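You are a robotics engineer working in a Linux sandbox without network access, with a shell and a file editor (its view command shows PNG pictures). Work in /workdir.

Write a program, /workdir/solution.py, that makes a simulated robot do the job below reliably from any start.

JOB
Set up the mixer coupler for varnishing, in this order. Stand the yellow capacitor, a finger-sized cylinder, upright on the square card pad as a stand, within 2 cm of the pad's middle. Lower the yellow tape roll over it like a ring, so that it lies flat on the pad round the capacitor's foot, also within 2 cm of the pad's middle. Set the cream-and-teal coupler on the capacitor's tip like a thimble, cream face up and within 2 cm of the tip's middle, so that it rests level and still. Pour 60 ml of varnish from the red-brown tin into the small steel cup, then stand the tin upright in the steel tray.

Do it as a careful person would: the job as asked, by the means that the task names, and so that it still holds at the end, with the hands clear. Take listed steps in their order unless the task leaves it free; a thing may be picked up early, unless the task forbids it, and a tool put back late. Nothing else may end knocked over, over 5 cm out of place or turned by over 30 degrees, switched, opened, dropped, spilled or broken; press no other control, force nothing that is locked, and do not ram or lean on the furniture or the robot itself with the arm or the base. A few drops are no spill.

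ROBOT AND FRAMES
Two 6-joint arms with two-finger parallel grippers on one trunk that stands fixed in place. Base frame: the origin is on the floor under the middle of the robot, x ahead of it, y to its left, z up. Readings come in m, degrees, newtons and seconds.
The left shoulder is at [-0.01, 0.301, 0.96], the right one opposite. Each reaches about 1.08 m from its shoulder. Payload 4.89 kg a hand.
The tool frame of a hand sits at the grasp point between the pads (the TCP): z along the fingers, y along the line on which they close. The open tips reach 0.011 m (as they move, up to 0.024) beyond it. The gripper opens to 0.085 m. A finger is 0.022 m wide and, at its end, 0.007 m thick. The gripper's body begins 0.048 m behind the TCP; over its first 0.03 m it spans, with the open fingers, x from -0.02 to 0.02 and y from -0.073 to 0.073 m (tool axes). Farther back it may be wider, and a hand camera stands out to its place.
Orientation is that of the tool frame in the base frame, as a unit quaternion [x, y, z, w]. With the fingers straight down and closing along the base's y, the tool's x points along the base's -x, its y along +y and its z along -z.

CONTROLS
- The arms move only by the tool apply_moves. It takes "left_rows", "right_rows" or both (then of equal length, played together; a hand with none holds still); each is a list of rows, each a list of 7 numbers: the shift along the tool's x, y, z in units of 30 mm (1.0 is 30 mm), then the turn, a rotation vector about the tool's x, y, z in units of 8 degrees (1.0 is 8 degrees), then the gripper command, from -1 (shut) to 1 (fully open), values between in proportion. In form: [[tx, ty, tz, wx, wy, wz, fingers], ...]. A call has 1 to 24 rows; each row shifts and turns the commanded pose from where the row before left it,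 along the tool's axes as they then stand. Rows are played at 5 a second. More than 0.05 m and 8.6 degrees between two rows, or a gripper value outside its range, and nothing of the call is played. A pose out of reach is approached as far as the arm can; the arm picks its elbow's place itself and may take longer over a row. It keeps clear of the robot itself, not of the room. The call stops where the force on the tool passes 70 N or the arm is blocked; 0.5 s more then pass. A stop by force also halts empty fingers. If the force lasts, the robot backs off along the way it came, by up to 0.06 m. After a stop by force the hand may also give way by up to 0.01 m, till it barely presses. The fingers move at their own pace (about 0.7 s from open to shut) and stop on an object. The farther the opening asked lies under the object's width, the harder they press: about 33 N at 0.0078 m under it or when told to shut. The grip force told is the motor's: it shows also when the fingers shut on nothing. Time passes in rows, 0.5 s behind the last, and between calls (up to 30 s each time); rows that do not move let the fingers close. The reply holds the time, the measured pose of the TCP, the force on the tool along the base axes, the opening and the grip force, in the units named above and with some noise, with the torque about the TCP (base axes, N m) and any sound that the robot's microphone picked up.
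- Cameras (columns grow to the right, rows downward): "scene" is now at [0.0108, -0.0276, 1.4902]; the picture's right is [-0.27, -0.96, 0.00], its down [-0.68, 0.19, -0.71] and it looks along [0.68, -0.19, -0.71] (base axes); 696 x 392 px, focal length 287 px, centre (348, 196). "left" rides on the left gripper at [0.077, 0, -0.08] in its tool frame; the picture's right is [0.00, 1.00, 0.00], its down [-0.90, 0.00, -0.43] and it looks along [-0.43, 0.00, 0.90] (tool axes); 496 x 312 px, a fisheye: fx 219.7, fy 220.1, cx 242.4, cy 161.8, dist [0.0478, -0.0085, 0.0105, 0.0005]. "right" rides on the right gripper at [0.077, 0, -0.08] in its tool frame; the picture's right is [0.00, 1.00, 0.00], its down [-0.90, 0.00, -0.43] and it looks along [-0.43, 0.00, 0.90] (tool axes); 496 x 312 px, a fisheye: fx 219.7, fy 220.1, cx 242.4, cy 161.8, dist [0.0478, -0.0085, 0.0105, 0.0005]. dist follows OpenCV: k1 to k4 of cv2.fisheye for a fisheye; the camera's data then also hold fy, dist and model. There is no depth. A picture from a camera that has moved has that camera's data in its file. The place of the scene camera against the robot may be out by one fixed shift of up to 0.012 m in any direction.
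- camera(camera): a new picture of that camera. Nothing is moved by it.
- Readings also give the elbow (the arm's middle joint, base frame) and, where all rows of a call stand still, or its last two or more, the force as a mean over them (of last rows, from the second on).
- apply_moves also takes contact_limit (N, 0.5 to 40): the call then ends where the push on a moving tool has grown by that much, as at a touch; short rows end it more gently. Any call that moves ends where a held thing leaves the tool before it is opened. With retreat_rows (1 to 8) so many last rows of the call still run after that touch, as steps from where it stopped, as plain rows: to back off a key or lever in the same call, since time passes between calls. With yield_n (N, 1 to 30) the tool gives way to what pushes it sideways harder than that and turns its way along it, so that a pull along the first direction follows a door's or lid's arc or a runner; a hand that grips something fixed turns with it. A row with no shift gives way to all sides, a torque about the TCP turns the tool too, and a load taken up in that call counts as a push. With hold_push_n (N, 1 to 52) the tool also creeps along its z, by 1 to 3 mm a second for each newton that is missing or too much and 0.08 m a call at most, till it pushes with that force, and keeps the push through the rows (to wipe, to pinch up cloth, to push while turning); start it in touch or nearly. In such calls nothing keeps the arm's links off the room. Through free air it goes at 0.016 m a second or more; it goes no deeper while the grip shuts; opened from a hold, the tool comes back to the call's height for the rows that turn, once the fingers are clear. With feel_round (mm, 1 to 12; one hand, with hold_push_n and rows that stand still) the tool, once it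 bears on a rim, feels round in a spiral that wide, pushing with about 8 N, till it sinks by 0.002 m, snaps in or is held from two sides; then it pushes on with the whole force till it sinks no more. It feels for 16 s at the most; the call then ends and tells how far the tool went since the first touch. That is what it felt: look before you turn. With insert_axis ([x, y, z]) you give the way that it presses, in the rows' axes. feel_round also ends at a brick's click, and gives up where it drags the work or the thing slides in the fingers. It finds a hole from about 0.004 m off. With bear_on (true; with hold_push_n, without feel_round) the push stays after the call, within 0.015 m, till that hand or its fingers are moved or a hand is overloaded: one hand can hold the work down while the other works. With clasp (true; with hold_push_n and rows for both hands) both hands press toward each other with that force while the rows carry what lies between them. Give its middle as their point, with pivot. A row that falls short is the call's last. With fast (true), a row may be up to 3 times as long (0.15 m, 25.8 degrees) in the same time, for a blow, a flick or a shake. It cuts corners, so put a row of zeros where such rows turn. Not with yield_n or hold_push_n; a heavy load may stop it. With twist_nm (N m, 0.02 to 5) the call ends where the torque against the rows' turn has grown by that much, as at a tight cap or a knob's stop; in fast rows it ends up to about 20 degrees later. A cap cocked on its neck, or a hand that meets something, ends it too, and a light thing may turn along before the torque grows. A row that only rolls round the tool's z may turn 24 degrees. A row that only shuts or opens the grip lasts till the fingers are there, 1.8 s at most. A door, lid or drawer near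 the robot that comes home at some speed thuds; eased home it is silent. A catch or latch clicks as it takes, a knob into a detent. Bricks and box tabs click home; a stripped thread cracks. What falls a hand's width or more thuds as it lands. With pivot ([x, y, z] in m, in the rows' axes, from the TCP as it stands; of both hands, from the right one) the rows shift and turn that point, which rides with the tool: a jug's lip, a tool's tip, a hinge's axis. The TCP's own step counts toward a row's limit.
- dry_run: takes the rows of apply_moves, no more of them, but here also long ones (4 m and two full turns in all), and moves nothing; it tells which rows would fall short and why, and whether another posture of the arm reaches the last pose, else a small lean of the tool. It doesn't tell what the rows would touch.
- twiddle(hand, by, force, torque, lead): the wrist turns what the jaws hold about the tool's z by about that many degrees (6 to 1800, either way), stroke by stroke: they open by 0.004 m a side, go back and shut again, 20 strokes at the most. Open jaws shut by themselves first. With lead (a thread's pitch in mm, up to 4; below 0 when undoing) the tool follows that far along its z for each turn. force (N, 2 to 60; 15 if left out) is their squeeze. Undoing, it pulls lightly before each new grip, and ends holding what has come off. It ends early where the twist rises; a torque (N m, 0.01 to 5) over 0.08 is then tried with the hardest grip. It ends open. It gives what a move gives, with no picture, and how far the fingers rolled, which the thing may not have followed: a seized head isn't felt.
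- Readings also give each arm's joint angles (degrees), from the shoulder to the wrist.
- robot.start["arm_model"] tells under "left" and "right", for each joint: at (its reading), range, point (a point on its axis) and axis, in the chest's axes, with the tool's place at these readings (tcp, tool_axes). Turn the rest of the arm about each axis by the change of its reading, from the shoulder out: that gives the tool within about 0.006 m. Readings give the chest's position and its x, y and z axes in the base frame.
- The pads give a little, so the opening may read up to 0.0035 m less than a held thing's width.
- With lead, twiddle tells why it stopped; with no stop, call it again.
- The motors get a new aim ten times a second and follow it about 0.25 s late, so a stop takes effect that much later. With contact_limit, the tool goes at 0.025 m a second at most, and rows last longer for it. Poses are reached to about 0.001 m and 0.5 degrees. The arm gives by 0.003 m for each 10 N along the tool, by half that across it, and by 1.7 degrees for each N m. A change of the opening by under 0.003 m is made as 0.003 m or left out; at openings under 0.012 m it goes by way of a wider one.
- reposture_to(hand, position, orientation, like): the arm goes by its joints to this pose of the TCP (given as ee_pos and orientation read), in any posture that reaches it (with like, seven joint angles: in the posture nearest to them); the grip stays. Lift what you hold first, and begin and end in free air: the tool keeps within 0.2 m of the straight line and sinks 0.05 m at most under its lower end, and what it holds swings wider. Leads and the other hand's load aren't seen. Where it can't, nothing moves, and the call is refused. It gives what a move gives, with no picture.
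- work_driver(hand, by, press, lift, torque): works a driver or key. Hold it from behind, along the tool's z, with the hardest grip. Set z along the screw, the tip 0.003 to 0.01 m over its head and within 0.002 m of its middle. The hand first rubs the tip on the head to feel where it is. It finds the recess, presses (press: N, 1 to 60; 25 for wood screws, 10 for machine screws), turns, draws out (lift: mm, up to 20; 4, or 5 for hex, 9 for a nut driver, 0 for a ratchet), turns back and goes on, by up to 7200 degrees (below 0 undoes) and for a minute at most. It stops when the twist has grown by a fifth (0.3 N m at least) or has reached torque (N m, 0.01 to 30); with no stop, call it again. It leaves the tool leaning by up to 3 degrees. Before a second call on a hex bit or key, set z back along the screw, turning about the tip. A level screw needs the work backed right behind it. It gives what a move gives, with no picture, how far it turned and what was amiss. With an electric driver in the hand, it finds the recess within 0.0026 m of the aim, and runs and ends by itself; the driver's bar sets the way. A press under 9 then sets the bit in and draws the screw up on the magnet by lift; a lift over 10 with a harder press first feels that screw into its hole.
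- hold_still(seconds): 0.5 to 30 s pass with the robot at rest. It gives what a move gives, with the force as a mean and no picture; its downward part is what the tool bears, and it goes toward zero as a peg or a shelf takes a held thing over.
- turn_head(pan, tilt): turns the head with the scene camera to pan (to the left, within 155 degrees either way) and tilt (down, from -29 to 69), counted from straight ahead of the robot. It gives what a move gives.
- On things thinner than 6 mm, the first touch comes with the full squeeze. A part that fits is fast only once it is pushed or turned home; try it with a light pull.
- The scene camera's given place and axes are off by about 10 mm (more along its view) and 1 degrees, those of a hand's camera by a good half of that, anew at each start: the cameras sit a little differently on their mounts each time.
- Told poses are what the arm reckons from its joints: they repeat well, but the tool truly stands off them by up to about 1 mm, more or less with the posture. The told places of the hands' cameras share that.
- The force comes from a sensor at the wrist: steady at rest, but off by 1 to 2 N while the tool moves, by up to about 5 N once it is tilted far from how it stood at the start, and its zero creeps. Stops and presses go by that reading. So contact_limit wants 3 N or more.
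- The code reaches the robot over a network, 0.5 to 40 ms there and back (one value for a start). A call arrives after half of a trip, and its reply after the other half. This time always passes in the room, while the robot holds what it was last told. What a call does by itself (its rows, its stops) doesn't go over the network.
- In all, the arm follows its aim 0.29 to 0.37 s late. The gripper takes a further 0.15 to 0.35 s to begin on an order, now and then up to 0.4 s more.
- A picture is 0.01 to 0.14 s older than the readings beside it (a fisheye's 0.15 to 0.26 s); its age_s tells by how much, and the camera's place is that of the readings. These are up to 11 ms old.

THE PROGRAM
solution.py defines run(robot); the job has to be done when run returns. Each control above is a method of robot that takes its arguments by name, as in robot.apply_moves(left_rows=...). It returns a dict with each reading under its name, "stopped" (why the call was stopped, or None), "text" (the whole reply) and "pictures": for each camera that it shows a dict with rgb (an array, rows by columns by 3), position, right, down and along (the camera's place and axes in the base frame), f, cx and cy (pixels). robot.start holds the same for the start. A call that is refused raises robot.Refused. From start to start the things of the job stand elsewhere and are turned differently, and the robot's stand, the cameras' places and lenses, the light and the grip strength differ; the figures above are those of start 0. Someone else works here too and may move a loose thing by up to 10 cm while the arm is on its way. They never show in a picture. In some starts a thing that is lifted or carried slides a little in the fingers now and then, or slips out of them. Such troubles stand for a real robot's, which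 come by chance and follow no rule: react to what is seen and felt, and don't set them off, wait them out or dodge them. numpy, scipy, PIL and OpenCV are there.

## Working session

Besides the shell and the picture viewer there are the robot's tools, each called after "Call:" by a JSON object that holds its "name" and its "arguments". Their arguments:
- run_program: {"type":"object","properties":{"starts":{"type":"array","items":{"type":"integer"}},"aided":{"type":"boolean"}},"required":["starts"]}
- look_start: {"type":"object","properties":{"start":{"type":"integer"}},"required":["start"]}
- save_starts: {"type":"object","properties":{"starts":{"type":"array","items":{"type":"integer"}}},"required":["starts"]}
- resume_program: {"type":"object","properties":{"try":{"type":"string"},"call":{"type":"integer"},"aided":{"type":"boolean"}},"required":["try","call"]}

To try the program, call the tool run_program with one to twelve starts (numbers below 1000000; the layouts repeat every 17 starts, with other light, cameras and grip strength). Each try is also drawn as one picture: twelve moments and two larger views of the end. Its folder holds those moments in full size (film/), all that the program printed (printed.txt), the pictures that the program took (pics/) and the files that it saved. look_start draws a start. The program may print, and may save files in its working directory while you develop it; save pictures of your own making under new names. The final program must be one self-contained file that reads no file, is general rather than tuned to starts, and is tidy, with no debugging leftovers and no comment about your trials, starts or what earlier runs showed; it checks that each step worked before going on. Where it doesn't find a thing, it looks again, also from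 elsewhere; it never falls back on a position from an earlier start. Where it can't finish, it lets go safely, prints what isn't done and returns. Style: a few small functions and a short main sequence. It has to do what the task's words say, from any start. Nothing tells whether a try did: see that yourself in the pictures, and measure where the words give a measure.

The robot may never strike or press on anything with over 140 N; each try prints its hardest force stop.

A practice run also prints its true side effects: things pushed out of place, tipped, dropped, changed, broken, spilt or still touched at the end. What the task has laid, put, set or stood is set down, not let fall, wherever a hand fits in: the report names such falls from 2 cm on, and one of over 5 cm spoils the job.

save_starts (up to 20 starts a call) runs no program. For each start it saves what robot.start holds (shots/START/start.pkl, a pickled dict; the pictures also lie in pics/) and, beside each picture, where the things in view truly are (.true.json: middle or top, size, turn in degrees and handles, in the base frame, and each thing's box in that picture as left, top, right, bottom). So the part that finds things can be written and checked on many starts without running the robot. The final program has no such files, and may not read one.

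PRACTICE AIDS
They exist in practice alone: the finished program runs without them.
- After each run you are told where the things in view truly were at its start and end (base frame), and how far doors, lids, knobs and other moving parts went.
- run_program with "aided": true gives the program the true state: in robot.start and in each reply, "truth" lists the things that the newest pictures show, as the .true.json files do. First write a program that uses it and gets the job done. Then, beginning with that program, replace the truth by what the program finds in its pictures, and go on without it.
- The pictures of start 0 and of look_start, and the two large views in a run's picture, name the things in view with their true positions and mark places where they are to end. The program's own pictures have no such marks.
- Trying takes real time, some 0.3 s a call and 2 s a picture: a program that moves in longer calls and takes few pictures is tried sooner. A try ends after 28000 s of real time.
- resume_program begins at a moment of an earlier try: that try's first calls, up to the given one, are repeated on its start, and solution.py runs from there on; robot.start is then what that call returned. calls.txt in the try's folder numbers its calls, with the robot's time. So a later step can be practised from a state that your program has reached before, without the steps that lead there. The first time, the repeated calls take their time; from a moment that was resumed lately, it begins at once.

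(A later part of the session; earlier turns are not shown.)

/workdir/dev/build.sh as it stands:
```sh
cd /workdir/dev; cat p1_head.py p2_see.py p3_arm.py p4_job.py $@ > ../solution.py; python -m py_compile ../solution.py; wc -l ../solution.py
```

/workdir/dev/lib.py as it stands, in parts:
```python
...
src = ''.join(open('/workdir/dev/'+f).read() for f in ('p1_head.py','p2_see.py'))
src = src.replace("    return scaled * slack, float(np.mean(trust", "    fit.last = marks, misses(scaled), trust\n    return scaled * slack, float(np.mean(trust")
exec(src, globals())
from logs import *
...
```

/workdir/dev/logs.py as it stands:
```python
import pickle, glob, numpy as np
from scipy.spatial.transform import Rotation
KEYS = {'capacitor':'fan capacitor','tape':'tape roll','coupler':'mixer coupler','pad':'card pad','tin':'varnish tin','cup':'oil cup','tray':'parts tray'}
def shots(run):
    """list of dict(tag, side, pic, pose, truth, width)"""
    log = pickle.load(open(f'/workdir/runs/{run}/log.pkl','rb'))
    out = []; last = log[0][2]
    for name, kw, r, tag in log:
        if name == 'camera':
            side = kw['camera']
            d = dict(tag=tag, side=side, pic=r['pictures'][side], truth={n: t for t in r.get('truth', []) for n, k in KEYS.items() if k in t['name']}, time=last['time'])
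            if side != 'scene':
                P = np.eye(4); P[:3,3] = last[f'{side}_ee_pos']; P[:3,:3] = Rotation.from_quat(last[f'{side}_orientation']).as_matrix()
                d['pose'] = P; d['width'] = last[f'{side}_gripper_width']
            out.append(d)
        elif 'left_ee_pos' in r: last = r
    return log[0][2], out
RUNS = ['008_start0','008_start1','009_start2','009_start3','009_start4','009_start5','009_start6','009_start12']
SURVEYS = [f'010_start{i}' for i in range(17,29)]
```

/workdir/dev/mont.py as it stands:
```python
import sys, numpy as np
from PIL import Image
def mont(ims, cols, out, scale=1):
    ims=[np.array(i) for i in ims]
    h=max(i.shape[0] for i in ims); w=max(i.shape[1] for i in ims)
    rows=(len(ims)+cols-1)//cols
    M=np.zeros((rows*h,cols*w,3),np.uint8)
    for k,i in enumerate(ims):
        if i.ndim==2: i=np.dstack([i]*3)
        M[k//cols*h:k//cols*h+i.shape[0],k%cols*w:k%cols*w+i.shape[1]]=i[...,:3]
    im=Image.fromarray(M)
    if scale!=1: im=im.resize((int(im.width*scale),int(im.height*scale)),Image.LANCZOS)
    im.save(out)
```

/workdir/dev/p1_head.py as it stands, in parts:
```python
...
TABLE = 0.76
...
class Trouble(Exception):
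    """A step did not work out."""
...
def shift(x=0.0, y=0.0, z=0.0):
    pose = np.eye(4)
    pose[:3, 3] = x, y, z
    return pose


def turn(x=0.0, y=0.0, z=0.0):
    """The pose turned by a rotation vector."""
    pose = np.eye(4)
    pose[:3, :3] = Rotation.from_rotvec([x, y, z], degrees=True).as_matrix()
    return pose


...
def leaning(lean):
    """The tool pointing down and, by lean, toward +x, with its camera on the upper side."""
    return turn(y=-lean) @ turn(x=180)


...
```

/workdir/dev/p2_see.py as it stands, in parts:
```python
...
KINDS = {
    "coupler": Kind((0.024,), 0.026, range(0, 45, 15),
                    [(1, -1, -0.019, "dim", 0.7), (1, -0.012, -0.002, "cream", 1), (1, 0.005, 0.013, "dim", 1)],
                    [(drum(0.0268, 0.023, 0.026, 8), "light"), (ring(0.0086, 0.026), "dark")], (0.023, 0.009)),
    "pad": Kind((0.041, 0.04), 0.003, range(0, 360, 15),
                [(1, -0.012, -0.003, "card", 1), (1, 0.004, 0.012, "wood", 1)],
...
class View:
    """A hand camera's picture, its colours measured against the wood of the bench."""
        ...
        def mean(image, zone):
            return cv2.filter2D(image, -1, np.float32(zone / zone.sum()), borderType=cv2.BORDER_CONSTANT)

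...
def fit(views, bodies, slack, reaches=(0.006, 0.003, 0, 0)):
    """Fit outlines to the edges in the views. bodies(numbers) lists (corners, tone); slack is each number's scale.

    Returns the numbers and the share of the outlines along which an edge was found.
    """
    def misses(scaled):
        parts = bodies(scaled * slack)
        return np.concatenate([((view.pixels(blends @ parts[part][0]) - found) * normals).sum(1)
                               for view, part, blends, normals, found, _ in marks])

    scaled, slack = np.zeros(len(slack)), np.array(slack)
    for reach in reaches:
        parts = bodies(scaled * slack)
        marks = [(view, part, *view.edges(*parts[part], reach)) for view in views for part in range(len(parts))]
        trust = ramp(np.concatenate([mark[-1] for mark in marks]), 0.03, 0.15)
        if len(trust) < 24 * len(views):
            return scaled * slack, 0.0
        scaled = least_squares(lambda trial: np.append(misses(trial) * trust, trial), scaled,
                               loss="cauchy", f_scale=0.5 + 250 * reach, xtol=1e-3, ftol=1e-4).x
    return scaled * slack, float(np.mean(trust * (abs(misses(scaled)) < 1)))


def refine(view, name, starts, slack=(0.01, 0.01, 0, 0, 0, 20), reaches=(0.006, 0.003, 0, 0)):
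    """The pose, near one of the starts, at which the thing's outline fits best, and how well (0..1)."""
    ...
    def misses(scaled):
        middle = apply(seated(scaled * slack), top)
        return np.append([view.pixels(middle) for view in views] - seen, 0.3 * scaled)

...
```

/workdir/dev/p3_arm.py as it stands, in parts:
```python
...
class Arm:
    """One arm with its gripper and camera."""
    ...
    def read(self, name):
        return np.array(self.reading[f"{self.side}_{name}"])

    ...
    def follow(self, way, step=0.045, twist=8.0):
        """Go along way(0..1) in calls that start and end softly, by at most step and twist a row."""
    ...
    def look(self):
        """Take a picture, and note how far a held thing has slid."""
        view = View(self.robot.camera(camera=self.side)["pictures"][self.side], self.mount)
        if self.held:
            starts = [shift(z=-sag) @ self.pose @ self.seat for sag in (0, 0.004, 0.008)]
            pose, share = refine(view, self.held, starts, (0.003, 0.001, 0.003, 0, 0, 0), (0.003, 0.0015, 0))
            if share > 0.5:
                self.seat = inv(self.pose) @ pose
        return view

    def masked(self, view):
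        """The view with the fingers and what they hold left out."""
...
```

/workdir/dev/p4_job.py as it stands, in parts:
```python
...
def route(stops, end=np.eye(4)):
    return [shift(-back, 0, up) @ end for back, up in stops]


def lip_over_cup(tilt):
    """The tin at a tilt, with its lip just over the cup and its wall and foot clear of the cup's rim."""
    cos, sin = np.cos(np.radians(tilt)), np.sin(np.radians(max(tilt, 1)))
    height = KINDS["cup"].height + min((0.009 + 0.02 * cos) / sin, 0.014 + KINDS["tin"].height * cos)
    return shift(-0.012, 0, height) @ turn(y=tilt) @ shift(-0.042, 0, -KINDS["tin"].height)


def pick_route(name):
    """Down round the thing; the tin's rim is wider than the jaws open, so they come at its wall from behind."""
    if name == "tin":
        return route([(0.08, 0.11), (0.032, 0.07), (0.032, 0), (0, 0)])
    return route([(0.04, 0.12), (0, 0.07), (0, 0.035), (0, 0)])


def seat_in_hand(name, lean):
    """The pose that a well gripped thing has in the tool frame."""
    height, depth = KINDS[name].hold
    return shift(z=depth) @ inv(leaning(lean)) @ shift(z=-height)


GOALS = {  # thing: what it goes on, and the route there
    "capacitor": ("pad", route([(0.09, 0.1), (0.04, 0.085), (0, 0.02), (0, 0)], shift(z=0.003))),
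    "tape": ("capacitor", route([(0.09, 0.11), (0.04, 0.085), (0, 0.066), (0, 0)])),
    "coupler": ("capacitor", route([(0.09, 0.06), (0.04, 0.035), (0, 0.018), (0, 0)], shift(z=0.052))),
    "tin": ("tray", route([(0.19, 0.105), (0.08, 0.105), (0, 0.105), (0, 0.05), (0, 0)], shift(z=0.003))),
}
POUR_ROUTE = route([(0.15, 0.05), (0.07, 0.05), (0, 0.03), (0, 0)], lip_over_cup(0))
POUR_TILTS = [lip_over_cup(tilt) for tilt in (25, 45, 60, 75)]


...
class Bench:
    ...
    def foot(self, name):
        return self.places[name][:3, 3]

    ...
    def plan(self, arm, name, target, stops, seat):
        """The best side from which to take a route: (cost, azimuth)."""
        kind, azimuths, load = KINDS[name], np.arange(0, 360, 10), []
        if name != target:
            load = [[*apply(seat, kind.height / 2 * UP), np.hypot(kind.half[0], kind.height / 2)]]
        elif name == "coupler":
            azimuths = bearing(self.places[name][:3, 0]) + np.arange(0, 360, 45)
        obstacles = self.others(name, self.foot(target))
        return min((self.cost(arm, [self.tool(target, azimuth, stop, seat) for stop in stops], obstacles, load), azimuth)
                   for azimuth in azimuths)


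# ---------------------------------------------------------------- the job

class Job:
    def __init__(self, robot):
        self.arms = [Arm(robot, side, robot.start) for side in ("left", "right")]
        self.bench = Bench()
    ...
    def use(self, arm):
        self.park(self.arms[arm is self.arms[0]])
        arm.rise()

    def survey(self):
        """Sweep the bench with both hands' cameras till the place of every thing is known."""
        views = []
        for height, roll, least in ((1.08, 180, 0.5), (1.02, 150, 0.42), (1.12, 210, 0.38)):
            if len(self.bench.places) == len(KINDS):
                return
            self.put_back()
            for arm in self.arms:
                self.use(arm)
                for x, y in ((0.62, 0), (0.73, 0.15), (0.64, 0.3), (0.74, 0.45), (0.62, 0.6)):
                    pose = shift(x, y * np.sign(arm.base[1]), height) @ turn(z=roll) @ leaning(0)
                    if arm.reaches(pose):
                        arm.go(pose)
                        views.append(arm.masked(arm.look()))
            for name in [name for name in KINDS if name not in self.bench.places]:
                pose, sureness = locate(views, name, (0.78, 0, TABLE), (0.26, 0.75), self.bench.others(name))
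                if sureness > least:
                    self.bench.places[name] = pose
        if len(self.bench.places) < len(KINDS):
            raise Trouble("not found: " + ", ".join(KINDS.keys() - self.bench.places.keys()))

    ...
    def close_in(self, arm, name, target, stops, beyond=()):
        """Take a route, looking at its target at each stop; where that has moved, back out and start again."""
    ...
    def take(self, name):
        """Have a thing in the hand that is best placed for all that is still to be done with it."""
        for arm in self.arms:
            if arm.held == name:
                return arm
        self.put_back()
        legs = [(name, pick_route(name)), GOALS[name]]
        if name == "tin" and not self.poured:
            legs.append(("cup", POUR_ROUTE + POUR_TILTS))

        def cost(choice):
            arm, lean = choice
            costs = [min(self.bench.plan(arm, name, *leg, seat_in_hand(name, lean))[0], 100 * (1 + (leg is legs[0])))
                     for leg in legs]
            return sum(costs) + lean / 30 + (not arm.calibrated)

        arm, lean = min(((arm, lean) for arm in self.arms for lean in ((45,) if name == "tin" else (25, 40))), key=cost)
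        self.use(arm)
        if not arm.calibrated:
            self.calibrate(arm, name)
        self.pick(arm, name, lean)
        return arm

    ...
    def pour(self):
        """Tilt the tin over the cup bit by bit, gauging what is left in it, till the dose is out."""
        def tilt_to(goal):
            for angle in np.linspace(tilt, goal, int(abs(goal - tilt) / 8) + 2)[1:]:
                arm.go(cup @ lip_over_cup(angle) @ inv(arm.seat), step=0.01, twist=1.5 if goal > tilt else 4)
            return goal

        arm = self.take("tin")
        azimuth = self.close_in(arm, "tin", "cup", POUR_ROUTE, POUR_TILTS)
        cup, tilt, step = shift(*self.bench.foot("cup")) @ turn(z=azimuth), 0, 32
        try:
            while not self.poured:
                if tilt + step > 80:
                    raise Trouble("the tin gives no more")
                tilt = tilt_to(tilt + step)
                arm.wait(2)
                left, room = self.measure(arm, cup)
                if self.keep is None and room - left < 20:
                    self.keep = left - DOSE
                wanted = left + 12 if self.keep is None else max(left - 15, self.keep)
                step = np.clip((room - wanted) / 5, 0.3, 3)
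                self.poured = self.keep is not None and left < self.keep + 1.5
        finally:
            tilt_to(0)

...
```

```bash
cd /workdir/dev; grep -E "^pour|^tin" ../runs/00[89]*/out.txt ../runs/008*/printed.txt 2>/dev/null | cut -c1-140; cat > t_plan.py <<'E'
import pickle, json, glob, sys, time
src = ''.join(open('/workdir/dev/'+f).read() for f in ('p1_head.py','p2_see.py','p3_arm.py','p4_job.py'))
exec(src, globals())
from logs import KEYS
class R: pass
def layout(i):
    r = R(); r.start = pickle.load(open(f'/workdir/shots/{i}/start.pkl','rb')); job = Job(r)
    for f in glob.glob(f'/workdir/shots/{i}/pics/*.true.json'):
        d = json.load(open(f)); d = d if isinstance(d, list) else d.get('things', d)
        for t in d:
            for n,k in KEYS.items():
                if k in t['name']: job.bench.places[n] = shift(*t['centre'][:2], TABLE) @ turn(z=t['yaw']+22.5*(n=='coupler'))
    for a in job.arms: a.aim = shift(0.48, 0.55 * np.sign(a.base[1]), 1.1) @ turn(z=180) @ leaning(0)
    return job
if __name__ == '__main__':
  for i in range(17):
    job = layout(i); b = job.bench
    if len(b.places) < 7: print(i, 'missing', KINDS.keys()-b.places.keys()); continue
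    line = f'{i:2d} cup {b.foot("cup")[0]:.2f},{b.foot("cup")[1]:5.2f} '
    for n in ('capacitor','tape','coupler'):
        c = min((b.plan(a,n,n,pick_route(n),seat_in_hand(n,l))[0] + b.plan(a,n,*GOALS[n],seat_in_hand(n,l))[0] + l/30, a.side[0], l) for a in job.arms for l in (25,40))
        line += f'| {c[0]-c[2]/30:4.1f} {c[1]}{c[2]} '
        b.places[n] = b.places[GOALS[n][0]] @ GOALS[n][1][-1]
    seat = seat_in_hand('tin',45)
    for a in job.arms:
        line += f'|| {a.side[0]} pick {b.plan(a,"tin","tin",pick_route("tin"),seat)[0]:4.1f} tray {b.plan(a,"tin",*GOALS["tin"],seat)[0]:4.1f} pour '
        line += ' '.join('%4.1f' % min(b.plan(a,"tin","cup",[s@turn(z=k*g) for s in POUR_ROUTE+POUR_TILTS],seat)[0] for g in (-1,1)) for k in (0,20,40,60))
    print(line)
E
python t_plan.py
```

```text
../runs/009_start12/out.txt:tin [(np.float64(0.5972222222222222), 0), (np.float64(1.051573194568264), 1)]
../runs/009_start2/out.txt:tin [(np.float64(2.3106119641834586), 0), (np.float64(inf), 1)]
../runs/009_start2/out.txt:pour 0.008603320792148691 45 0
../runs/009_start3/out.txt:tin [(np.float64(0.6388888888888888), 0), (np.float64(inf), 1)]
../runs/009_start3/out.txt:pour 0.009398447834492016 90 0
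../runs/009_start4/out.txt:tin [(np.float64(0.4444444444444444), 0), (np.float64(inf), 1)]
../runs/009_start4/out.txt:pour 0.01498200874177008 75 0
../runs/009_start6/out.txt:tin [(np.float64(0.5555555555555556), 0), (np.float64(inf), 1)]
../runs/009_start6/out.txt:pour 0.007003499699781912 60 0
../runs/008_start0/printed.txt:tin [(np.float64(1.5138888888888888), 0), (np.float64(0.00047775046416068296), 1)]
../runs/008_start0/printed.txt:pour 7.894919286223336e-17 60 0
../runs/008_start1/printed.txt:tin [(np.float64(1.9696430381165249), 0), (np.float64(inf), 1)]
../runs/008_start1/printed.txt:pour 1.96908682319548 75 -20
 0 cup 0.63,-0.29 |  0.2 r25 |  0.2 r25 |  0.5 r25 || l pick  0.2 tray  0.2 pour  inf  0.2  0.2  0.2|| r pick  0.2 tray  0.3 pour  0.1  0.1  0.1  0.0
 1 cup 0.92, 0.18 |  0.2 r25 |  0.3 r25 |  0.4 l25 || l pick  0.2 tray  0.2 pour  inf  1.3  1.1  1.1|| r pick  0.5 tray  inf pour  inf  inf  inf  inf
 2 cup 0.73, 0.15 |  1.6 r25 |  0.3 r25 |  0.2 r25 || l pick  2.0 tray  0.2 pour  0.4  0.3  0.3  0.3|| r pick  inf tray  inf pour  4.9  0.7  0.6  0.8
 3 cup 0.83, 0.38 |  0.3 r25 |  0.3 r25 |  0.6 l25 || l pick  0.1 tray  0.3 pour  0.3  0.3  0.3  0.4|| r pick  0.2 tray  inf pour  inf  inf  inf  inf
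 4 cup 0.80, 0.18 |  0.3 r25 |  0.2 r25 |  0.1 r25 || l pick  0.3 tray  0.2 pour  0.2  0.3  0.3  0.4|| r pick  inf tray  inf pour  inf  1.7  0.5  0.4
 5 cup 0.64, 0.13 |  0.2 r25 |  0.1 r25 |  0.1 r25 || l pick  0.2 tray  0.2 pour  0.1  0.1  0.1  0.0|| r pick  0.2 tray  0.3 pour  0.2  0.2  0.2  0.2
 6 cup 0.69, 0.24 |  0.1 r25 |  0.1 r25 |  0.1 r25 || l pick  0.4 tray  0.2 pour  0.2  0.2  0.1  0.1|| r pick  0.4 tray  inf pour  inf  0.5  0.2  0.3
 7 cup 0.79,-0.06 |  0.3 r25 |  0.4 r25 |  0.1 r25 || l pick  0.1 tray  0.2 pour  1.2  0.3  0.3  0.4|| r pick  0.1 tray  0.3 pour  0.2  0.3  0.3  0.4
 8 cup 0.74, 0.07 |  0.3 r25 |  0.1 r25 |  0.2 l25 || l pick  0.2 tray  0.2 pour  0.2  0.2  0.3  0.3|| r pick  0.2 tray  inf pour  0.4  0.2  0.3  0.3
 9 cup 0.57, 0.08 |  0.3 r25 |  0.1 r25 |  0.2 r25 || l pick  0.1 tray  0.2 pour  0.1  0.1  0.1  0.0|| r pick  0.2 tray  0.2 pour  0.1  0.1  0.1  0.2
10 cup 0.62, 0.06 |  0.2 r25 |  0.0 r25 |  0.1 r25 || l pick  0.3 tray  0.2 pour  0.1  0.1  0.1  0.1|| r pick  1.1 tray  inf pour  0.3  0.2  0.2  0.2
11 cup 0.64, 0.01 |  0.1 r25 |  0.1 r25 |  0.2 r25 || l pick  0.2 tray  0.2 pour  0.1  0.1  0.1  0.2|| r pick  0.2 tray  inf pour  0.2  0.2  0.2  0.2
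12 cup 0.69,-0.02 |  0.4 r25 |  1.8 r25 |  0.2 r25 || l pick  0.2 tray  0.2 pour  0.2  0.1  0.2  0.3|| r pick  0.2 tray  1.3 pour  0.2  0.1  0.2  0.3
13 cup 0.82,-0.03 |  0.1 r25 |  0.1 r25 |  0.2 r25 || l pick  0.1 tray  0.2 pour  1.4  0.3  0.3  0.4|| r pick  0.2 tray  inf pour  0.5  0.3  0.3  0.4
14 cup 0.82, 0.20 |  0.1 r25 |  0.7 r25 |  0.2 r25 || l pick  0.2 tray  0.2 pour  0.2  0.3  0.3  0.4|| r pick  0.2 tray  inf pour  inf  inf  1.0  0.6
15 cup 0.72, 0.17 |  0.0 r25 |  0.0 r25 |  0.1 r25 || l pick  0.0 tray  0.2 pour  0.2  0.2  0.1  0.3|| r pick  0.3 tray  inf pour  1.2  0.2  0.2  0.3
16 cup 0.85, 0.05 |  0.4 r25 |  0.4 r25 |  0.2 r25 || l pick  0.1 tray  0.2 pour  1.2  0.3  0.4  0.4|| r pick  0.1 tray  inf pour  inf  0.6  0.4  0.5
```

```bash
cd /workdir/dev; python - <<'E'
s=open('p4_job.py').read()
s=s.replace('''def lip_over_cup(tilt):
    """The tin at a tilt, with its lip just over the cup and its wall and foot clear of the cup's rim."""
''','''def lip_over_cup(tilt, skew):
    """The tin at a tilt, its lip just over the cup and the rest clear of the rim; skew turns the hand round the tin."""
''').replace('''@ turn(y=tilt) @ shift(-0.042, 0, -KINDS["tin"].height)
''','''@ turn(y=tilt) @ shift(-0.042, 0, -KINDS["tin"].height) @ turn(z=skew)


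def pour_route(skew):
    """The stops on the way to the cup, and the tilts that follow."""
    return (route([(0.15, 0.05), (0.07, 0.05), (0, 0.03), (0, 0)], lip_over_cup(0, skew)),
            [lip_over_cup(tilt, skew) for tilt in (25, 45, 60, 72)])
''')
s=s.replace('''POUR_ROUTE = route([(0.15, 0.05), (0.07, 0.05), (0, 0.03), (0, 0)], lip_over_cup(0))
POUR_TILTS = [lip_over_cup(tilt) for tilt in (25, 45, 60, 75)]
''','')
s=s.replace('''                   for azimuth in azimuths)

''','''                   for azimuth in azimuths)

    def plan_pour(self, arm, seat):
        """The best way round to hold the tin for pouring: (cost, skew)."""
        return min((self.plan(arm, "tin", "cup", sum(pour_route(skew), []), seat)[0] + abs(skew) / 30, skew)
                   for skew in (0, -25, 25, -50, 50))

''')
a=s.index('        legs = [(name, pick_route'); b=s.index('        self.use(arm)\n        if not arm.calibrated')
s=s[:a]+'''        choices = []
        for arm in self.arms:
            for lean in (45,) if name == "tin" else (25, 40):
                seat = seat_in_hand(name, lean)
                cost = self.bench.plan(arm, name, *GOALS[name], seat)[0]
                if name == "tin" and not self.poured:
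                    cost = min(cost, 20) + self.bench.plan_pour(arm, seat)[0]
                cost += self.bench.plan(arm, name, name, pick_route(name), seat)[0]
                choices.append((cost + lean / 30 + (not arm.calibrated), arm, lean))
        cost, arm, lean = min(choices, key=lambda choice: choice[0])
        if cost == np.inf:
            raise Trouble(f"neither arm can take the {name} where it is needed")
'''+s[b:]
s=s.replace('''        azimuth = self.close_in(arm, "tin", "cup", POUR_ROUTE, POUR_TILTS)
''','''        skew = self.bench.plan_pour(arm, arm.seat)[1]
        azimuth = self.close_in(arm, "tin", "cup", *pour_route(skew))
''').replace("cup @ lip_over_cup(angle) @","cup @ lip_over_cup(angle, skew) @")
open('p4_job.py','w').write(s)
E
sh build.sh rec.py
```

```text
949 ../solution.py
```

Call:
{"name": "run_program", "arguments": {"starts": [1,2,3,4,5,6], "aided": true}}

```text
start 1: the program ran to its end; ended at 373 s after 229 calls; force stops 0; side effects: none; picture: runs/012_start1/film.png
truly, at the start (base frame, m): 2.25 microfarad fan capacitor middle [0.666, -0.109, 0.786], turned 156.0 degrees; corrugated card pad middle [0.781, 0.142, 0.761], turned -168.0 degrees; insulating tape roll middle [0.744, -0.299, 0.769], turned 97.0 degrees; mixer coupler middle [0.745, -0.045, 0.773], turned 6.0 degrees; varnish tin middle [0.731, 0.275, 0.792], turned -3.0 degrees; steel oil cup middle [0.92, 0.176, 0.783], turned 178.0 degrees; steel parts tray middle [0.804, 0.495, 0.777], turned -2.0 degrees
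truly, at the end (base frame, m): 2.25 microfarad fan capacitor middle [0.779, 0.142, 0.789], turned 156.0 degrees; corrugated card pad middle [0.781, 0.142, 0.761], turned -168.0 degrees; insulating tape roll middle [0.779, 0.142, 0.772], turned 97.0 degrees; mixer coupler middle [0.779, 0.143, 0.828], turned 3.0 degrees; varnish tin middle [0.806, 0.498, 0.796], turned 4.0 degrees; steel oil cup middle [0.92, 0.176, 0.783], turned 178.0 degrees; steel parts tray middle [0.804, 0.495, 0.777], turned -2.0 degrees
truly, parts that move: stator shaft slides from 0 (shut) to 10 (open) mm: 0 at the start, 0 to 0 on the way, 0 at the end; sound bar power key slides from 0 (shut) to 2 (open) mm: -0 at the start, -0 to -0 on the way, -0 at the end
Done.

start 2: the program ran to its end; ended at 383 s after 233 calls; force stops 0; side effects: none; picture: runs/012_start2/film.png
truly, at the start (base frame, m): 2.25 microfarad fan capacitor middle [0.934, -0.253, 0.786], turned 109.0 degrees; corrugated card pad middle [0.728, 0.008, 0.761], turned 37.0 degrees; insulating tape roll middle [0.811, -0.246, 0.769], turned -1.0 degrees; mixer coupler middle [0.713, -0.168, 0.773], turned -82.0 degrees; varnish tin middle [0.98, 0.371, 0.792], turned 86.0 degrees; steel oil cup middle [0.732, 0.146, 0.783], turned 145.0 degrees; steel parts tray middle [0.797, 0.339, 0.777], turned 179.0 degrees
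truly, at the end (base frame, m): 2.25 microfarad fan capacitor middle [0.729, 0.009, 0.789], turned 110.0 degrees; corrugated card pad middle [0.728, 0.008, 0.761], turned 37.0 degrees; insulating tape roll middle [0.729, 0.009, 0.772], turned -1.0 degrees; mixer coupler middle [0.729, 0.009, 0.828], turned -73.0 degrees; varnish tin middle [0.799, 0.34, 0.796], turned 92.0 degrees; steel oil cup middle [0.732, 0.146, 0.783], turned 145.0 degrees; steel parts tray middle [0.797, 0.339, 0.777], turned 179.0 degrees
truly, parts that move: stator shaft slides from 0 (shut) to 10 (open) mm: 0 at the start, 0 to 0 on the way, 0 at the end; blue motor shaft turns from 0 (shut) to 360 (open) degrees: -0 at the start, -0 to -0 on the way, -0 at the end; sound bar power key slides from 0 (shut) to 2 (open) mm: -0 at the start, -0 to -0 on the way, -0 at the end
Done.

start 3: the program ran to its end; ended at 473 s after 302 calls; force stops 0; side effects: none; picture: runs/012_start3/film.png
truly, at the start (base frame, m): 2.25 microfarad fan capacitor middle [0.742, -0.223, 0.786], turned 22.0 degrees; corrugated card pad middle [0.759, 0.047, 0.761], turned 7.0 degrees; insulating tape roll middle [0.761, -0.306, 0.769], turned -8.0 degrees; mixer coupler middle [0.867, 0.064, 0.773], turned 46.0 degrees; varnish tin middle [0.714, 0.303, 0.792], turned 90.0 degrees; steel oil cup middle [0.834, 0.377, 0.783], turned -21.0 degrees; steel parts tray middle [0.863, 0.603, 0.777], turned 137.0 degrees
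truly, at the end (base frame, m): 2.25 microfarad fan capacitor middle [0.76, 0.047, 0.789], turned 22.0 degrees; corrugated card pad middle [0.759, 0.047, 0.761], turned 7.0 degrees; insulating tape roll middle [0.76, 0.048, 0.772], turned -1.0 degrees; mixer coupler middle [0.761, 0.051, 0.828], turned 47.0 degrees; varnish tin middle [0.865, 0.599, 0.796], turned 156.0 degrees; steel oil cup middle [0.836, 0.38, 0.783], turned -23.0 degrees; steel parts tray middle [0.863, 0.603, 0.777], turned 137.0 degrees
truly, parts that move: stator shaft slides from 0 (shut) to 10 (open) mm: 0 at the start, 0 to 0 on the way, 0 at the end; blue motor shaft turns from 0 (shut) to 360 (open) degrees: -0 at the start, -0 to -0 on the way, -0 at the end; sound bar power key slides from 0 (shut) to 2 (open) mm: -0 at the start, -0 to -0 on the way, -0 at the end
Trouble: the tray is not where it was
Done.

start 4: the program ran to its end; ended at 1074 s after 655 calls; force stops 0; side effects: none; picture: runs/012_start4/film.png
truly, at the start (base frame, m): 2.25 microfarad fan capacitor middle [0.859, -0.259, 0.786], turned 9.0 degrees; corrugated card pad middle [0.637, -0.016, 0.761], turned 5.0 degrees; insulating tape roll middle [0.736, -0.074, 0.769], turned -127.0 degrees; mixer coupler middle [0.683, -0.309, 0.773], turned 149.0 degrees; varnish tin middle [0.86, 0.311, 0.792], turned -171.0 degrees; steel oil cup middle [0.799, 0.177, 0.783], turned -43.0 degrees; steel parts tray middle [0.676, 0.627, 0.777], turned -88.0 degrees
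truly, at the end (base frame, m): 2.25 microfarad fan capacitor middle [0.637, -0.015, 0.789], turned 9.0 degrees; corrugated card pad middle [0.637, -0.016, 0.761], turned 5.0 degrees; insulating tape roll middle [0.638, -0.015, 0.772], turned -128.0 degrees; mixer coupler middle [0.638, -0.014, 0.828], turned 147.0 degrees; varnish tin middle [0.678, 0.624, 0.796], turned -153.0 degrees; steel oil cup middle [0.799, 0.177, 0.783], turned -43.0 degrees; steel parts tray middle [0.676, 0.627, 0.777], turned -88.0 degrees
truly, parts that move: stator shaft slides from 0 (shut) to 10 (open) mm: 0 at the start, 0 to 0 on the way, 0 at the end; blue motor shaft turns from 0 (shut) to 360 (open) degrees: -0 at the start, -0 to -0 on the way, -0 at the end; sound bar power key slides from 0 (shut) to 2 (open) mm: -0 at the start, -0 to -0 on the way, -0 at the end
Trouble: the tray is not where it was
Trouble: the tray is not where it was
Trouble: the right arm was stopped: the arm fell short
Trouble: the tray is not where it was
Trouble: not found: tray
Done.

start 5: the program ran to its end; ended at 371 s after 229 calls; force stops 0; side effects: none; picture: runs/012_start5/film.png
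truly, at the start (base frame, m): 2.25 microfarad fan capacitor middle [0.746, -0.519, 0.786], turned -68.0 degrees; corrugated card pad middle [0.683, -0.109, 0.761], turned -62.0 degrees; insulating tape roll middle [0.724, -0.457, 0.769], turned 0.0 degrees; mixer coupler middle [0.662, -0.267, 0.773], turned -96.0 degrees; varnish tin middle [0.758, 0.074, 0.792], turned 29.0 degrees; steel oil cup middle [0.641, 0.134, 0.783], turned -157.0 degrees; steel parts tray middle [0.687, 0.37, 0.777], turned 159.0 degrees; 128 mm rewound stator middle [1.044, -0.485, 0.891], turned -90.0 degrees
truly, at the end (base frame, m): 2.25 microfarad fan capacitor middle [0.685, -0.107, 0.789], turned -65.0 degrees; corrugated card pad middle [0.683, -0.109, 0.761], turned -62.0 degrees; insulating tape roll middle [0.685, -0.106, 0.772], turned -1.0 degrees; mixer coupler middle [0.685, -0.106, 0.828], turned -97.0 degrees; varnish tin middle [0.687, 0.372, 0.796], turned 34.0 degrees; steel oil cup middle [0.641, 0.134, 0.783], turned -157.0 degrees; steel parts tray middle [0.687, 0.37, 0.777], turned 159.0 degrees
truly, parts that move: stator shaft slides from 0 (shut) to 10 (open) mm: 0 at the start, 0 to 0 on the way, 0 at the end; blue motor shaft turns from 0 (shut) to 360 (open) degrees: -0 at the start, -0 to -0 on the way, -0 at the end; sound bar power key slides from 0 (shut) to 2 (open) mm: -0 at the start, -0 to -0 on the way, -0 at the end
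111   188 ** MOVED coupler [35.  6.  0.] tilt 0
112   188 ** MOVED coupler [6. 1. 0.] tilt 0
113   190 ** MOVED coupler [31.  5.  0.] tilt 0
Done.

start 6: the program ran to its end; ended at 361 s after 226 calls; force stops 0; side effects: none; picture: runs/012_start6/film.png
truly, at the start (base frame, m): 2.25 microfarad fan capacitor middle [0.695, -0.307, 0.786], turned -131.0 degrees; corrugated card pad middle [0.665, 0.02, 0.761], turned -86.0 degrees; insulating tape roll middle [0.651, -0.215, 0.769], turned 7.0 degrees; mixer coupler middle [0.716, -0.142, 0.773], turned -171.0 degrees; varnish tin middle [0.59, 0.228, 0.792], turned 171.0 degrees; steel oil cup middle [0.689, 0.237, 0.783], turned 86.0 degrees; steel parts tray middle [0.738, 0.472, 0.777], turned 155.0 degrees
truly, at the end (base frame, m): 2.25 microfarad fan capacitor middle [0.665, 0.02, 0.789], turned -131.0 degrees; corrugated card pad middle [0.665, 0.02, 0.761], turned -86.0 degrees; insulating tape roll middle [0.665, 0.021, 0.772], turned 7.0 degrees; mixer coupler middle [0.666, 0.021, 0.828], turned -178.0 degrees; varnish tin middle [0.741, 0.479, 0.796], turned 170.0 degrees; steel oil cup middle [0.689, 0.237, 0.783], turned 86.0 degrees; steel parts tray middle [0.738, 0.472, 0.777], turned 155.0 degrees
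truly, parts that move: stator shaft slides from 0 (shut) to 10 (open) mm: 0 at the start, 0 to 0 on the way, 0 at the end; blue motor shaft turns from 0 (shut) to 360 (open) degrees: -0 at the start, -0 to -0 on the way, -0 at the end; sound bar power key slides from 0 (shut) to 2 (open) mm: -0 at the start, -0 to -0 on the way, -0 at the end
 91   150 ** MOVED coupler [-27. -43.   0.] tilt 0
Done.
```

```bash
cd /workdir/runs; sed -e 's/sight close_in:/ci:/' -e 's/ tilt 0//g' 012_start3/out.txt | awk '/plan left tin tin/{f=1} f' | cut -c1-125 | head -75; echo; grep -E "tray|Trouble" 012_start4/out.txt | sed -e 's/sight close_in:/ci:/' -e 's/ tilt 0//g' | cut -c1-110
```

```text
128   206 plan left tin tin [ 0. 60.]
130   210 ci:tin:tin<pick:tin tin moved 1.1 share 1.00 err [2, -1, 0] 
132   213 ci:tin:tin<pick:tin tin moved 1.5 share 1.00 err [0, -2, 0] 
134   216 ci:tin:tin<pick:tin tin moved 0.9 share 0.61 err [-1, -2, 0] 
136   219 ci:tin:tin<pick:tin tin moved 1.7 share 0.81 err [1, -1, 0] 
137   220 width 82.1
140   225 width 81.1
143   230 width 84.0
146   236 width 79.9
147   238 plan left tin cup [ 0. 50.]
149   240 ci:cup:tin<pour cup moved 4.5 share 0.61 err [0, -3, -1] hand 0.85 err [-1, -2, 2] tilt 4
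151   244 ci:cup:tin<pour cup moved 4.3 share 0.84 err [2, 1, -1] hand 0.83 err [-1, -3, 2] tilt 4
153   248 ci:cup:tin<pour cup moved nan share 0.00 err [2, 1, -1] hand 0.88 err [-1, -3, 2] tilt 7
155   249 ci:cup:tin<pour cup moved nan share 0.00 err [2, 1, -1] hand 0.88 err [-2, -4, 1] tilt 7
162   262 gauge 133.9 room 218.5 share 0.61 tilt 31.8 keep None
162   262 sight measure<pour cup moved 2.0 share 0.80 err [1, -1, -1] hand 0.90 err [-1, -3, 3] tilt 25
165   266 gauge 131.1 room 203.6 share 0.65 tilt 34.8 keep None
165   266 sight measure<pour cup moved 0.2 share 0.79 err [1, -1, -1] hand 0.92 err [-1, -3, 3] tilt 28
168   270 gauge 137.6 room 211.4 share 0.63 tilt 37.8 keep None
168   270 sight measure<pour cup moved 2.3 share 0.60 err [1, -1, -1] hand 0.85 err [-2, -4, 4] tilt 27
171   274 gauge 135.5 room 197.8 share 0.65 tilt 41.1 keep None
171   274 sight measure<pour cup moved 0.7 share 0.73 err [1, -2, -1] hand 0.84 err [-3, -4, 3] tilt 31
174   279 gauge 108.6 room 145.8 share 0.43 tilt 44.2 keep None
174   279 sight measure<pour cup moved 0.2 share 0.69 err [1, -1, -1] hand 0.81 err [-2, -4, 3] tilt 34
177   283 gauge 130.6 room 166.0 share 0.63 tilt 47.0 keep None
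177   283 locate cup 1 0.74 err [1, -1, -1]
177   283 sight measure<pour cup moved 0.1 share 0.55 err [1, -1, -1] hand 0.81 err [-2, -4, 3] tilt 37
180   287 gauge 134.6 room 142.9 share 0.58 tilt 50.1 keep None
180   287 sight measure<pour cup moved 3.1 share 0.62 err [-1, -3, -1] hand 0.85 err [-2, -4, 3] tilt 40
183   291 gauge 122.2 room 121.2 share 0.55 tilt 52.7 keep 74.6344653309263
183   291 sight measure<pour cup moved 0.9 share 0.55 err [-1, -2, -1] hand 0.88 err [-1, -4, 4] tilt 42
186   295 gauge 110.3 room 72.2 share 0.55 tilt 55.9 keep 74.6344653309263
186   295 sight measure<pour cup moved 2.4 share 0.54 err [1, -1, -1] hand 0.75 err [-2, -4, 3] tilt 45
189   298 gauge 106.5 room 73.1 share 0.47 tilt 55.9 keep 74.6344653309263
189   298 sight measure<pour cup moved 0.3 share 0.59 err [1, -1, -1] hand 0.72 err [-2, -4, 4] tilt 45
192   302 gauge 117.8 room 110.1 share 0.58 tilt 56.3 keep 74.6344653309263
192   302 sight measure<pour cup moved 0.2 share 0.64 err [1, -1, -1] hand 0.84 err [-2, -4, 3] tilt 46
195   306 gauge 107.7 room 66.7 share 0.51 tilt 58.0 keep 74.6344653309263
195   306 sight measure<pour cup moved 0.4 share 0.46 err [1, -1, -1] hand 0.76 err [-2, -4, 4] tilt 47
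198   309 gauge 102.0 room 65.3 share 0.53 tilt 58.0 keep 74.6344653309263
198   309 sight measure<pour cup moved 0.3 share 0.53 err [1, -1, -1] hand 0.83 err [-2, -4, 3] tilt 47
201   313 gauge 106.9 room 102.0 share 0.56 tilt 58.6 keep 74.6344653309263
201   313 sight measure<pour cup moved 0.5 share 0.51 err [1, -1, -1] hand 0.85 err [-1, -4, 3] tilt 48
204   317 gauge 84.9 room 62.4 share 0.49 tilt 60.3 keep 74.6344653309263
204   317 sight measure<pour cup moved 0.6 share 0.53 err [1, -2, -1] hand 0.75 err [-2, -4, 4] tilt 50
207   320 gauge 95.6 room 92.0 share 0.56 tilt 60.9 keep 74.6344653309263
207   320 sight measure<pour cup moved 0.7 share 0.52 err [1, -2, -1] hand 0.79 err [-2, -4, 4] tilt 50
210   324 gauge 79.8 room 47.0 share 0.47 tilt 63.1 keep 74.6344653309263
210   324 sight measure<pour cup moved 1.5 share 0.52 err [0, -1, -1] hand 0.77 err [-2, -4, 4] tilt 53
213   328 gauge 80.7 room 44.9 share 0.45 tilt 63.1 keep 74.6344653309263
213   328 sight measure<pour cup moved 0.0 share 0.52 err [0, -1, -1] hand 0.76 err [-2, -4, 4] tilt 53
216   331 gauge 79.7 room 46.5 share 0.46 tilt 63.8 keep 74.6344653309263
216   331 sight measure<pour cup moved 0.4 share 0.57 err [0, -1, -1] hand 0.74 err [-2, -4, 4] tilt 53
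219   335 gauge 80.0 room 45.5 share 0.45 tilt 63.8 keep 74.6344653309263
219   335 sight measure<pour cup moved 0.1 share 0.62 err [1, -1, -1] hand 0.70 err [-2, -4, 4] tilt 53
222   338 gauge 75.8 room 41.1 share 0.52 tilt 64.1 keep 74.6344653309263
222   338 sight measure<pour cup moved 0.4 share 0.56 err [0, -1, -1] hand 0.69 err [-2, -3, 3] tilt 54
231   349 plan left tin tray [ 0. 50.]
234   353 ci:tray:tin<put:tin tray moved inf share 0.39 err [-5, -2, 0] hand 0.75 err [-2, -5, 1] tilt 10
Trouble: the tray is not where it was
238   363 touch, left 23.4
264   400 locate tray 10 0.58 err [-1, -1, 0]
265   403 plan left tin tin [1.0e-01 2.3e+02]
267   408 ci:tin:tin<pick:tin tin moved 3.8 share 1.00 err [0, -1, 0] 
269   411 ci:tin:tin<pick:tin tin moved 0.6 share 1.00 err [0, 0, 0] 
271   415 ci:tin:tin<pick:tin tin moved 1.0 share 0.46 err [0, 1, 0] 
273   417 ci:tin:tin<pick:tin tin moved 1.2 share 0.85 err [0, 0, 0] 
274   419 width 81.1
277   423 width 83.5
280   429 width 82.1
283   433 width 79.9
284   435 plan left tin tray [2.e-01 3.e+02]
287   442 ci:tray:tin<put:tin tray moved 2.7 share 0.56 err [2, -1, 0] hand 0.90 err [-1, 0, 2] tilt 1
289   447 ci:tray:tin<put:tin tray moved 2.8 share 0.76 err [0, -4, 0] hand 0.91 err [-1, 1, 2] tilt 1
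291   451 ci:tray:tin<put:tin tray moved nan share 0.00 err [0, -4, 0] hand 0.96 err [-1, 0, 2] tilt 1

 22    29 locate tray 10 0.41 err [-11, -1, 0]
 44    74 locate tray 20 0.36 err [-13, 3, 0]
 66   108 locate tray 30 0.41 err [-13, -1, 0]
243   386 plan left tin tray [ 0.1 50. ]
246   392 ci:tray:tin<put:tin tray moved inf share 0.44 err [-13, -1, 0] hand 0.83 err [-2, -1, -1] tilt 6
Trouble: the tray is not where it was
276   442 locate tray 10 0.35 err [-2, -1, 0]
298   475 locate tray 20 0.34 err [-2, 1, 0]
320   509 locate tray 30 0.39 err [-2, 0, 0]
341   552 plan left tin tray [ 0. 80.]
343   555 ci:tray:tin<put:tin tray moved inf share 0.36 err [-2, 0, 0] hand 0.92 err [-1, 1, -1]
Trouble: the tray is not where it was
372   603 locate tray 10 0.36 err [-1, 0, 0]
Trouble: the right arm was stopped: the arm fell short
409   662 locate tray 10 0.38 err [-2, 0, 0]
431   694 locate tray 20 0.36 err [-2, 0, 0]
453   728 locate tray 30 0.41 err [-2, 1, 0]
474   771 plan left tin tray [ 0. 80.]
476   774 ci:tray:tin<put:tin tray moved inf share 0.36 err [-2, 1, 0] hand 0.91 err [0, 0, -1]
Trouble: the tray is not where it was
505   821 locate tray 10 0.36 err [-2, -1, 0]
527   855 locate tray 20 0.33 err [-2, 1, 0]
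549   889 locate tray 30 0.36 err [-1, 0, 0]
Trouble: not found: tray
573   927 locate tray 10 0.36 err [-1, 0, 0]
595   960 locate tray 20 0.34 err [-2, 0, 0]
617   993 locate tray 30 0.4 err [-2, 0, 0]
638  1037 plan left tin tray [  0. 280.]
641  1044 ci:tray:tin<put:tin tray moved 3.5 share 0.50 err [1, -2, 0] hand 0.84 err [0, 1, -1] tilt 1
643  1050 ci:tray:tin<put:tin tray moved 1.4 share 0.74 err [0, -1, 0] hand 0.86 err [-1, 1, -1]
645  1054 ci:tray:tin<put:tin tray moved nan share 0.00 err [0, -1, 0] hand 0.87 err [0, 1, 0] tilt 1
647  1057 ci:tray:tin<put:tin tray moved nan share 0.00 err [0, -1, 0] hand 0.80 err [-1, 2, 0] tilt 1
654  1069 sight check:tin<put:tin tray moved 0.2 share 0.51 err [0, -1, 0] 
```

```bash
cd /workdir/dev; cat > lib2.py <<'E'
import sys, pickle, os, time, glob
src = ''.join(open('/workdir/dev/'+f).read() for f in ('p1_head.py','p2_see.py','p3_arm.py','p4_job.py'))
src = src.replace("    return scaled * slack, float(np.mean(trust", "    fit.last = marks, misses(scaled), trust\n    return scaled * slack, float(np.mean(trust")
exec(src, globals())
from logs import KEYS
from mont import mont
def tpose(name, t): return shift(*t['centre']) @ shift(z=-KINDS[name].height/2) @ turn(z=t['yaw']+{'coupler':22.5,'pad':29.5}.get(name,0))
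class Shot: pass
def shots(run):
    log = pickle.load(open(f'/workdir/runs/{run}/log.pkl','rb')); out = {}; last = log[0][2]; truth = {}
    for i,(name, kw, r, tag) in enumerate(log):
        truth = {**truth, **{n: t for t in r.get('truth', []) for n, k in KEYS.items() if k in t['name']}}
        if name == 'camera':
            s = Shot(); s.i, s.tag, s.side, s.truth, s.run = i, tag, kw['camera'], truth, run; s.pic = r['pictures'][s.side]; s.places = r['dev']['places']
            s.arm = Arm.__new__(Arm); s.arm.side, s.arm.reading = s.side, last; s.arm.mount, s.arm.held, s.arm.seat = r['dev']['arms'][s.side]
            out[i] = s
        elif 'left_ee_pos' in r: last = r
    return out
def bare(s): return View(s.pic, s.arm.mount)
def view(s): return s.arm.masked(bare(s))
def draw(v, K=1, half=None, centre=None):
    marks, miss, trust = fit.last
    im = cv2.resize(v.picture['rgb'], None, fx=K, fy=K, interpolation=cv2.INTER_CUBIC)
    k = 0; allp = []
    for vv, part, P, N, F, C in marks:
        for n, f in zip(N, F):
            if vv is v:
                q = f + n*miss[k]/max(n@n,1e-6); allp.append(q)
                cv2.circle(im, tuple(np.int32((q+.5)*K)), 1, (0,0,255), -1)
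                cv2.circle(im, tuple(np.int32((f+.5)*K)), 1, (0,255,0) if trust[k]>.5 and abs(miss[k])<1 else (255,0,0), -1)
            k += 1
    if half is None: return im
    c = np.int32((np.mean(allp,0) if centre is None else np.array(centre))*K)
    im = cv2.copyMakeBorder(im, half*K, half*K, half*K, half*K, cv2.BORDER_CONSTANT)
    c = np.clip(c, 0, [496*K, 312*K])
    return im[c[1]:c[1]+2*half*K, c[0]:c[0]+2*half*K].copy()
E
cat > t_v.py <<'E'
from lib2 import *
ims=[]
for run, idx in [('012_start3',[234,287]),('012_start4',[10,12,246,343,643]),('012_start5',[-4]),('012_start2',[-5])]:
    S = shots(run)
    for i in idx:
        s = S[i] if i in S else S[sorted(S)[i]] if i<0 else S[i+1]; v = view(s); p = tpose('tray', s.truth['tray'])
        q, sh = refine(v, 'tray', [p]); print(run, i, s.tag, round(sh,2)); ims.append(draw(v))
mont(ims,3,'../pics/m.png')
E
python t_v.py
```

```text
012_start3 234 close_in:tray:tin<put:tin 0.39
012_start3 287 close_in:tray:tin<put:tin 0.55
012_start4 10 survey 0.42Traceback (most recent call last):
  File "/workdir/dev/t_v.py", line 6, in <module>
    s = S[i] if i in S else S[sorted(S)[i]] if i<0 else S[i+1]; v = view(s); p = tpose('tray', s.truth['tray'])
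                                                        ~^^^^^
KeyError: 13
```

View /workdir/pics/m.png

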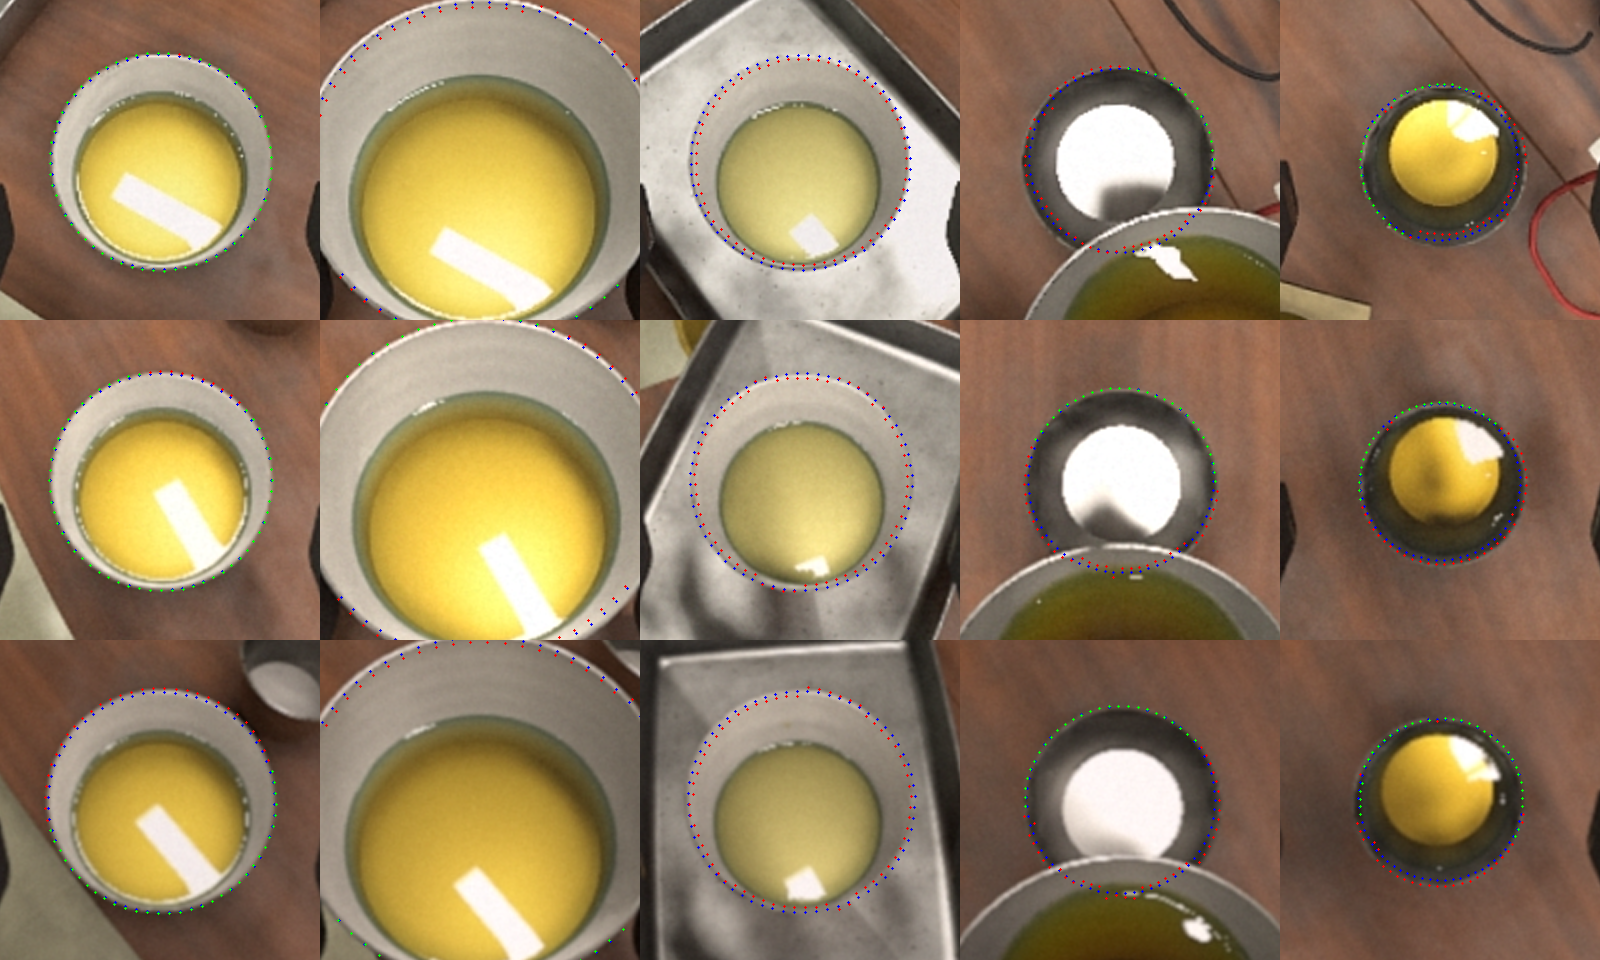

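```bash
cd /workdir/dev; cat > t_v.py <<'E'
from lib2 import *
ims=[]
for run, idx in [('012_start3',[234,287]),('012_start4',[10,246,343,643]),('012_start5',[-5]),('012_start2',[-5]),('012_start6',[-5])]:
    S = shots(run)
    for i in idx:
        s = S[i] if i>0 else S[sorted(S)[i]]; v = view(s); p = tpose('tray', s.truth['tray'])
        q, sh = refine(v, 'tray', [p]); print(run, i, s.tag, round(sh,2)); ims.append(draw(v))
mont(ims,3,'../pics/m.png')
E
python t_v.py
```

```text
012_start3 234 close_in:tray:tin<put:tin 0.39
012_start3 287 close_in:tray:tin<put:tin 0.55Traceback (most recent call last):
  File "/workdir/dev/t_v.py", line 6, in <module>
    s = S[i] if i>0 else S[sorted(S)[i]]; v = view(s); p = tpose('tray', s.truth['tray'])
        ~^^^
KeyError: 10
```

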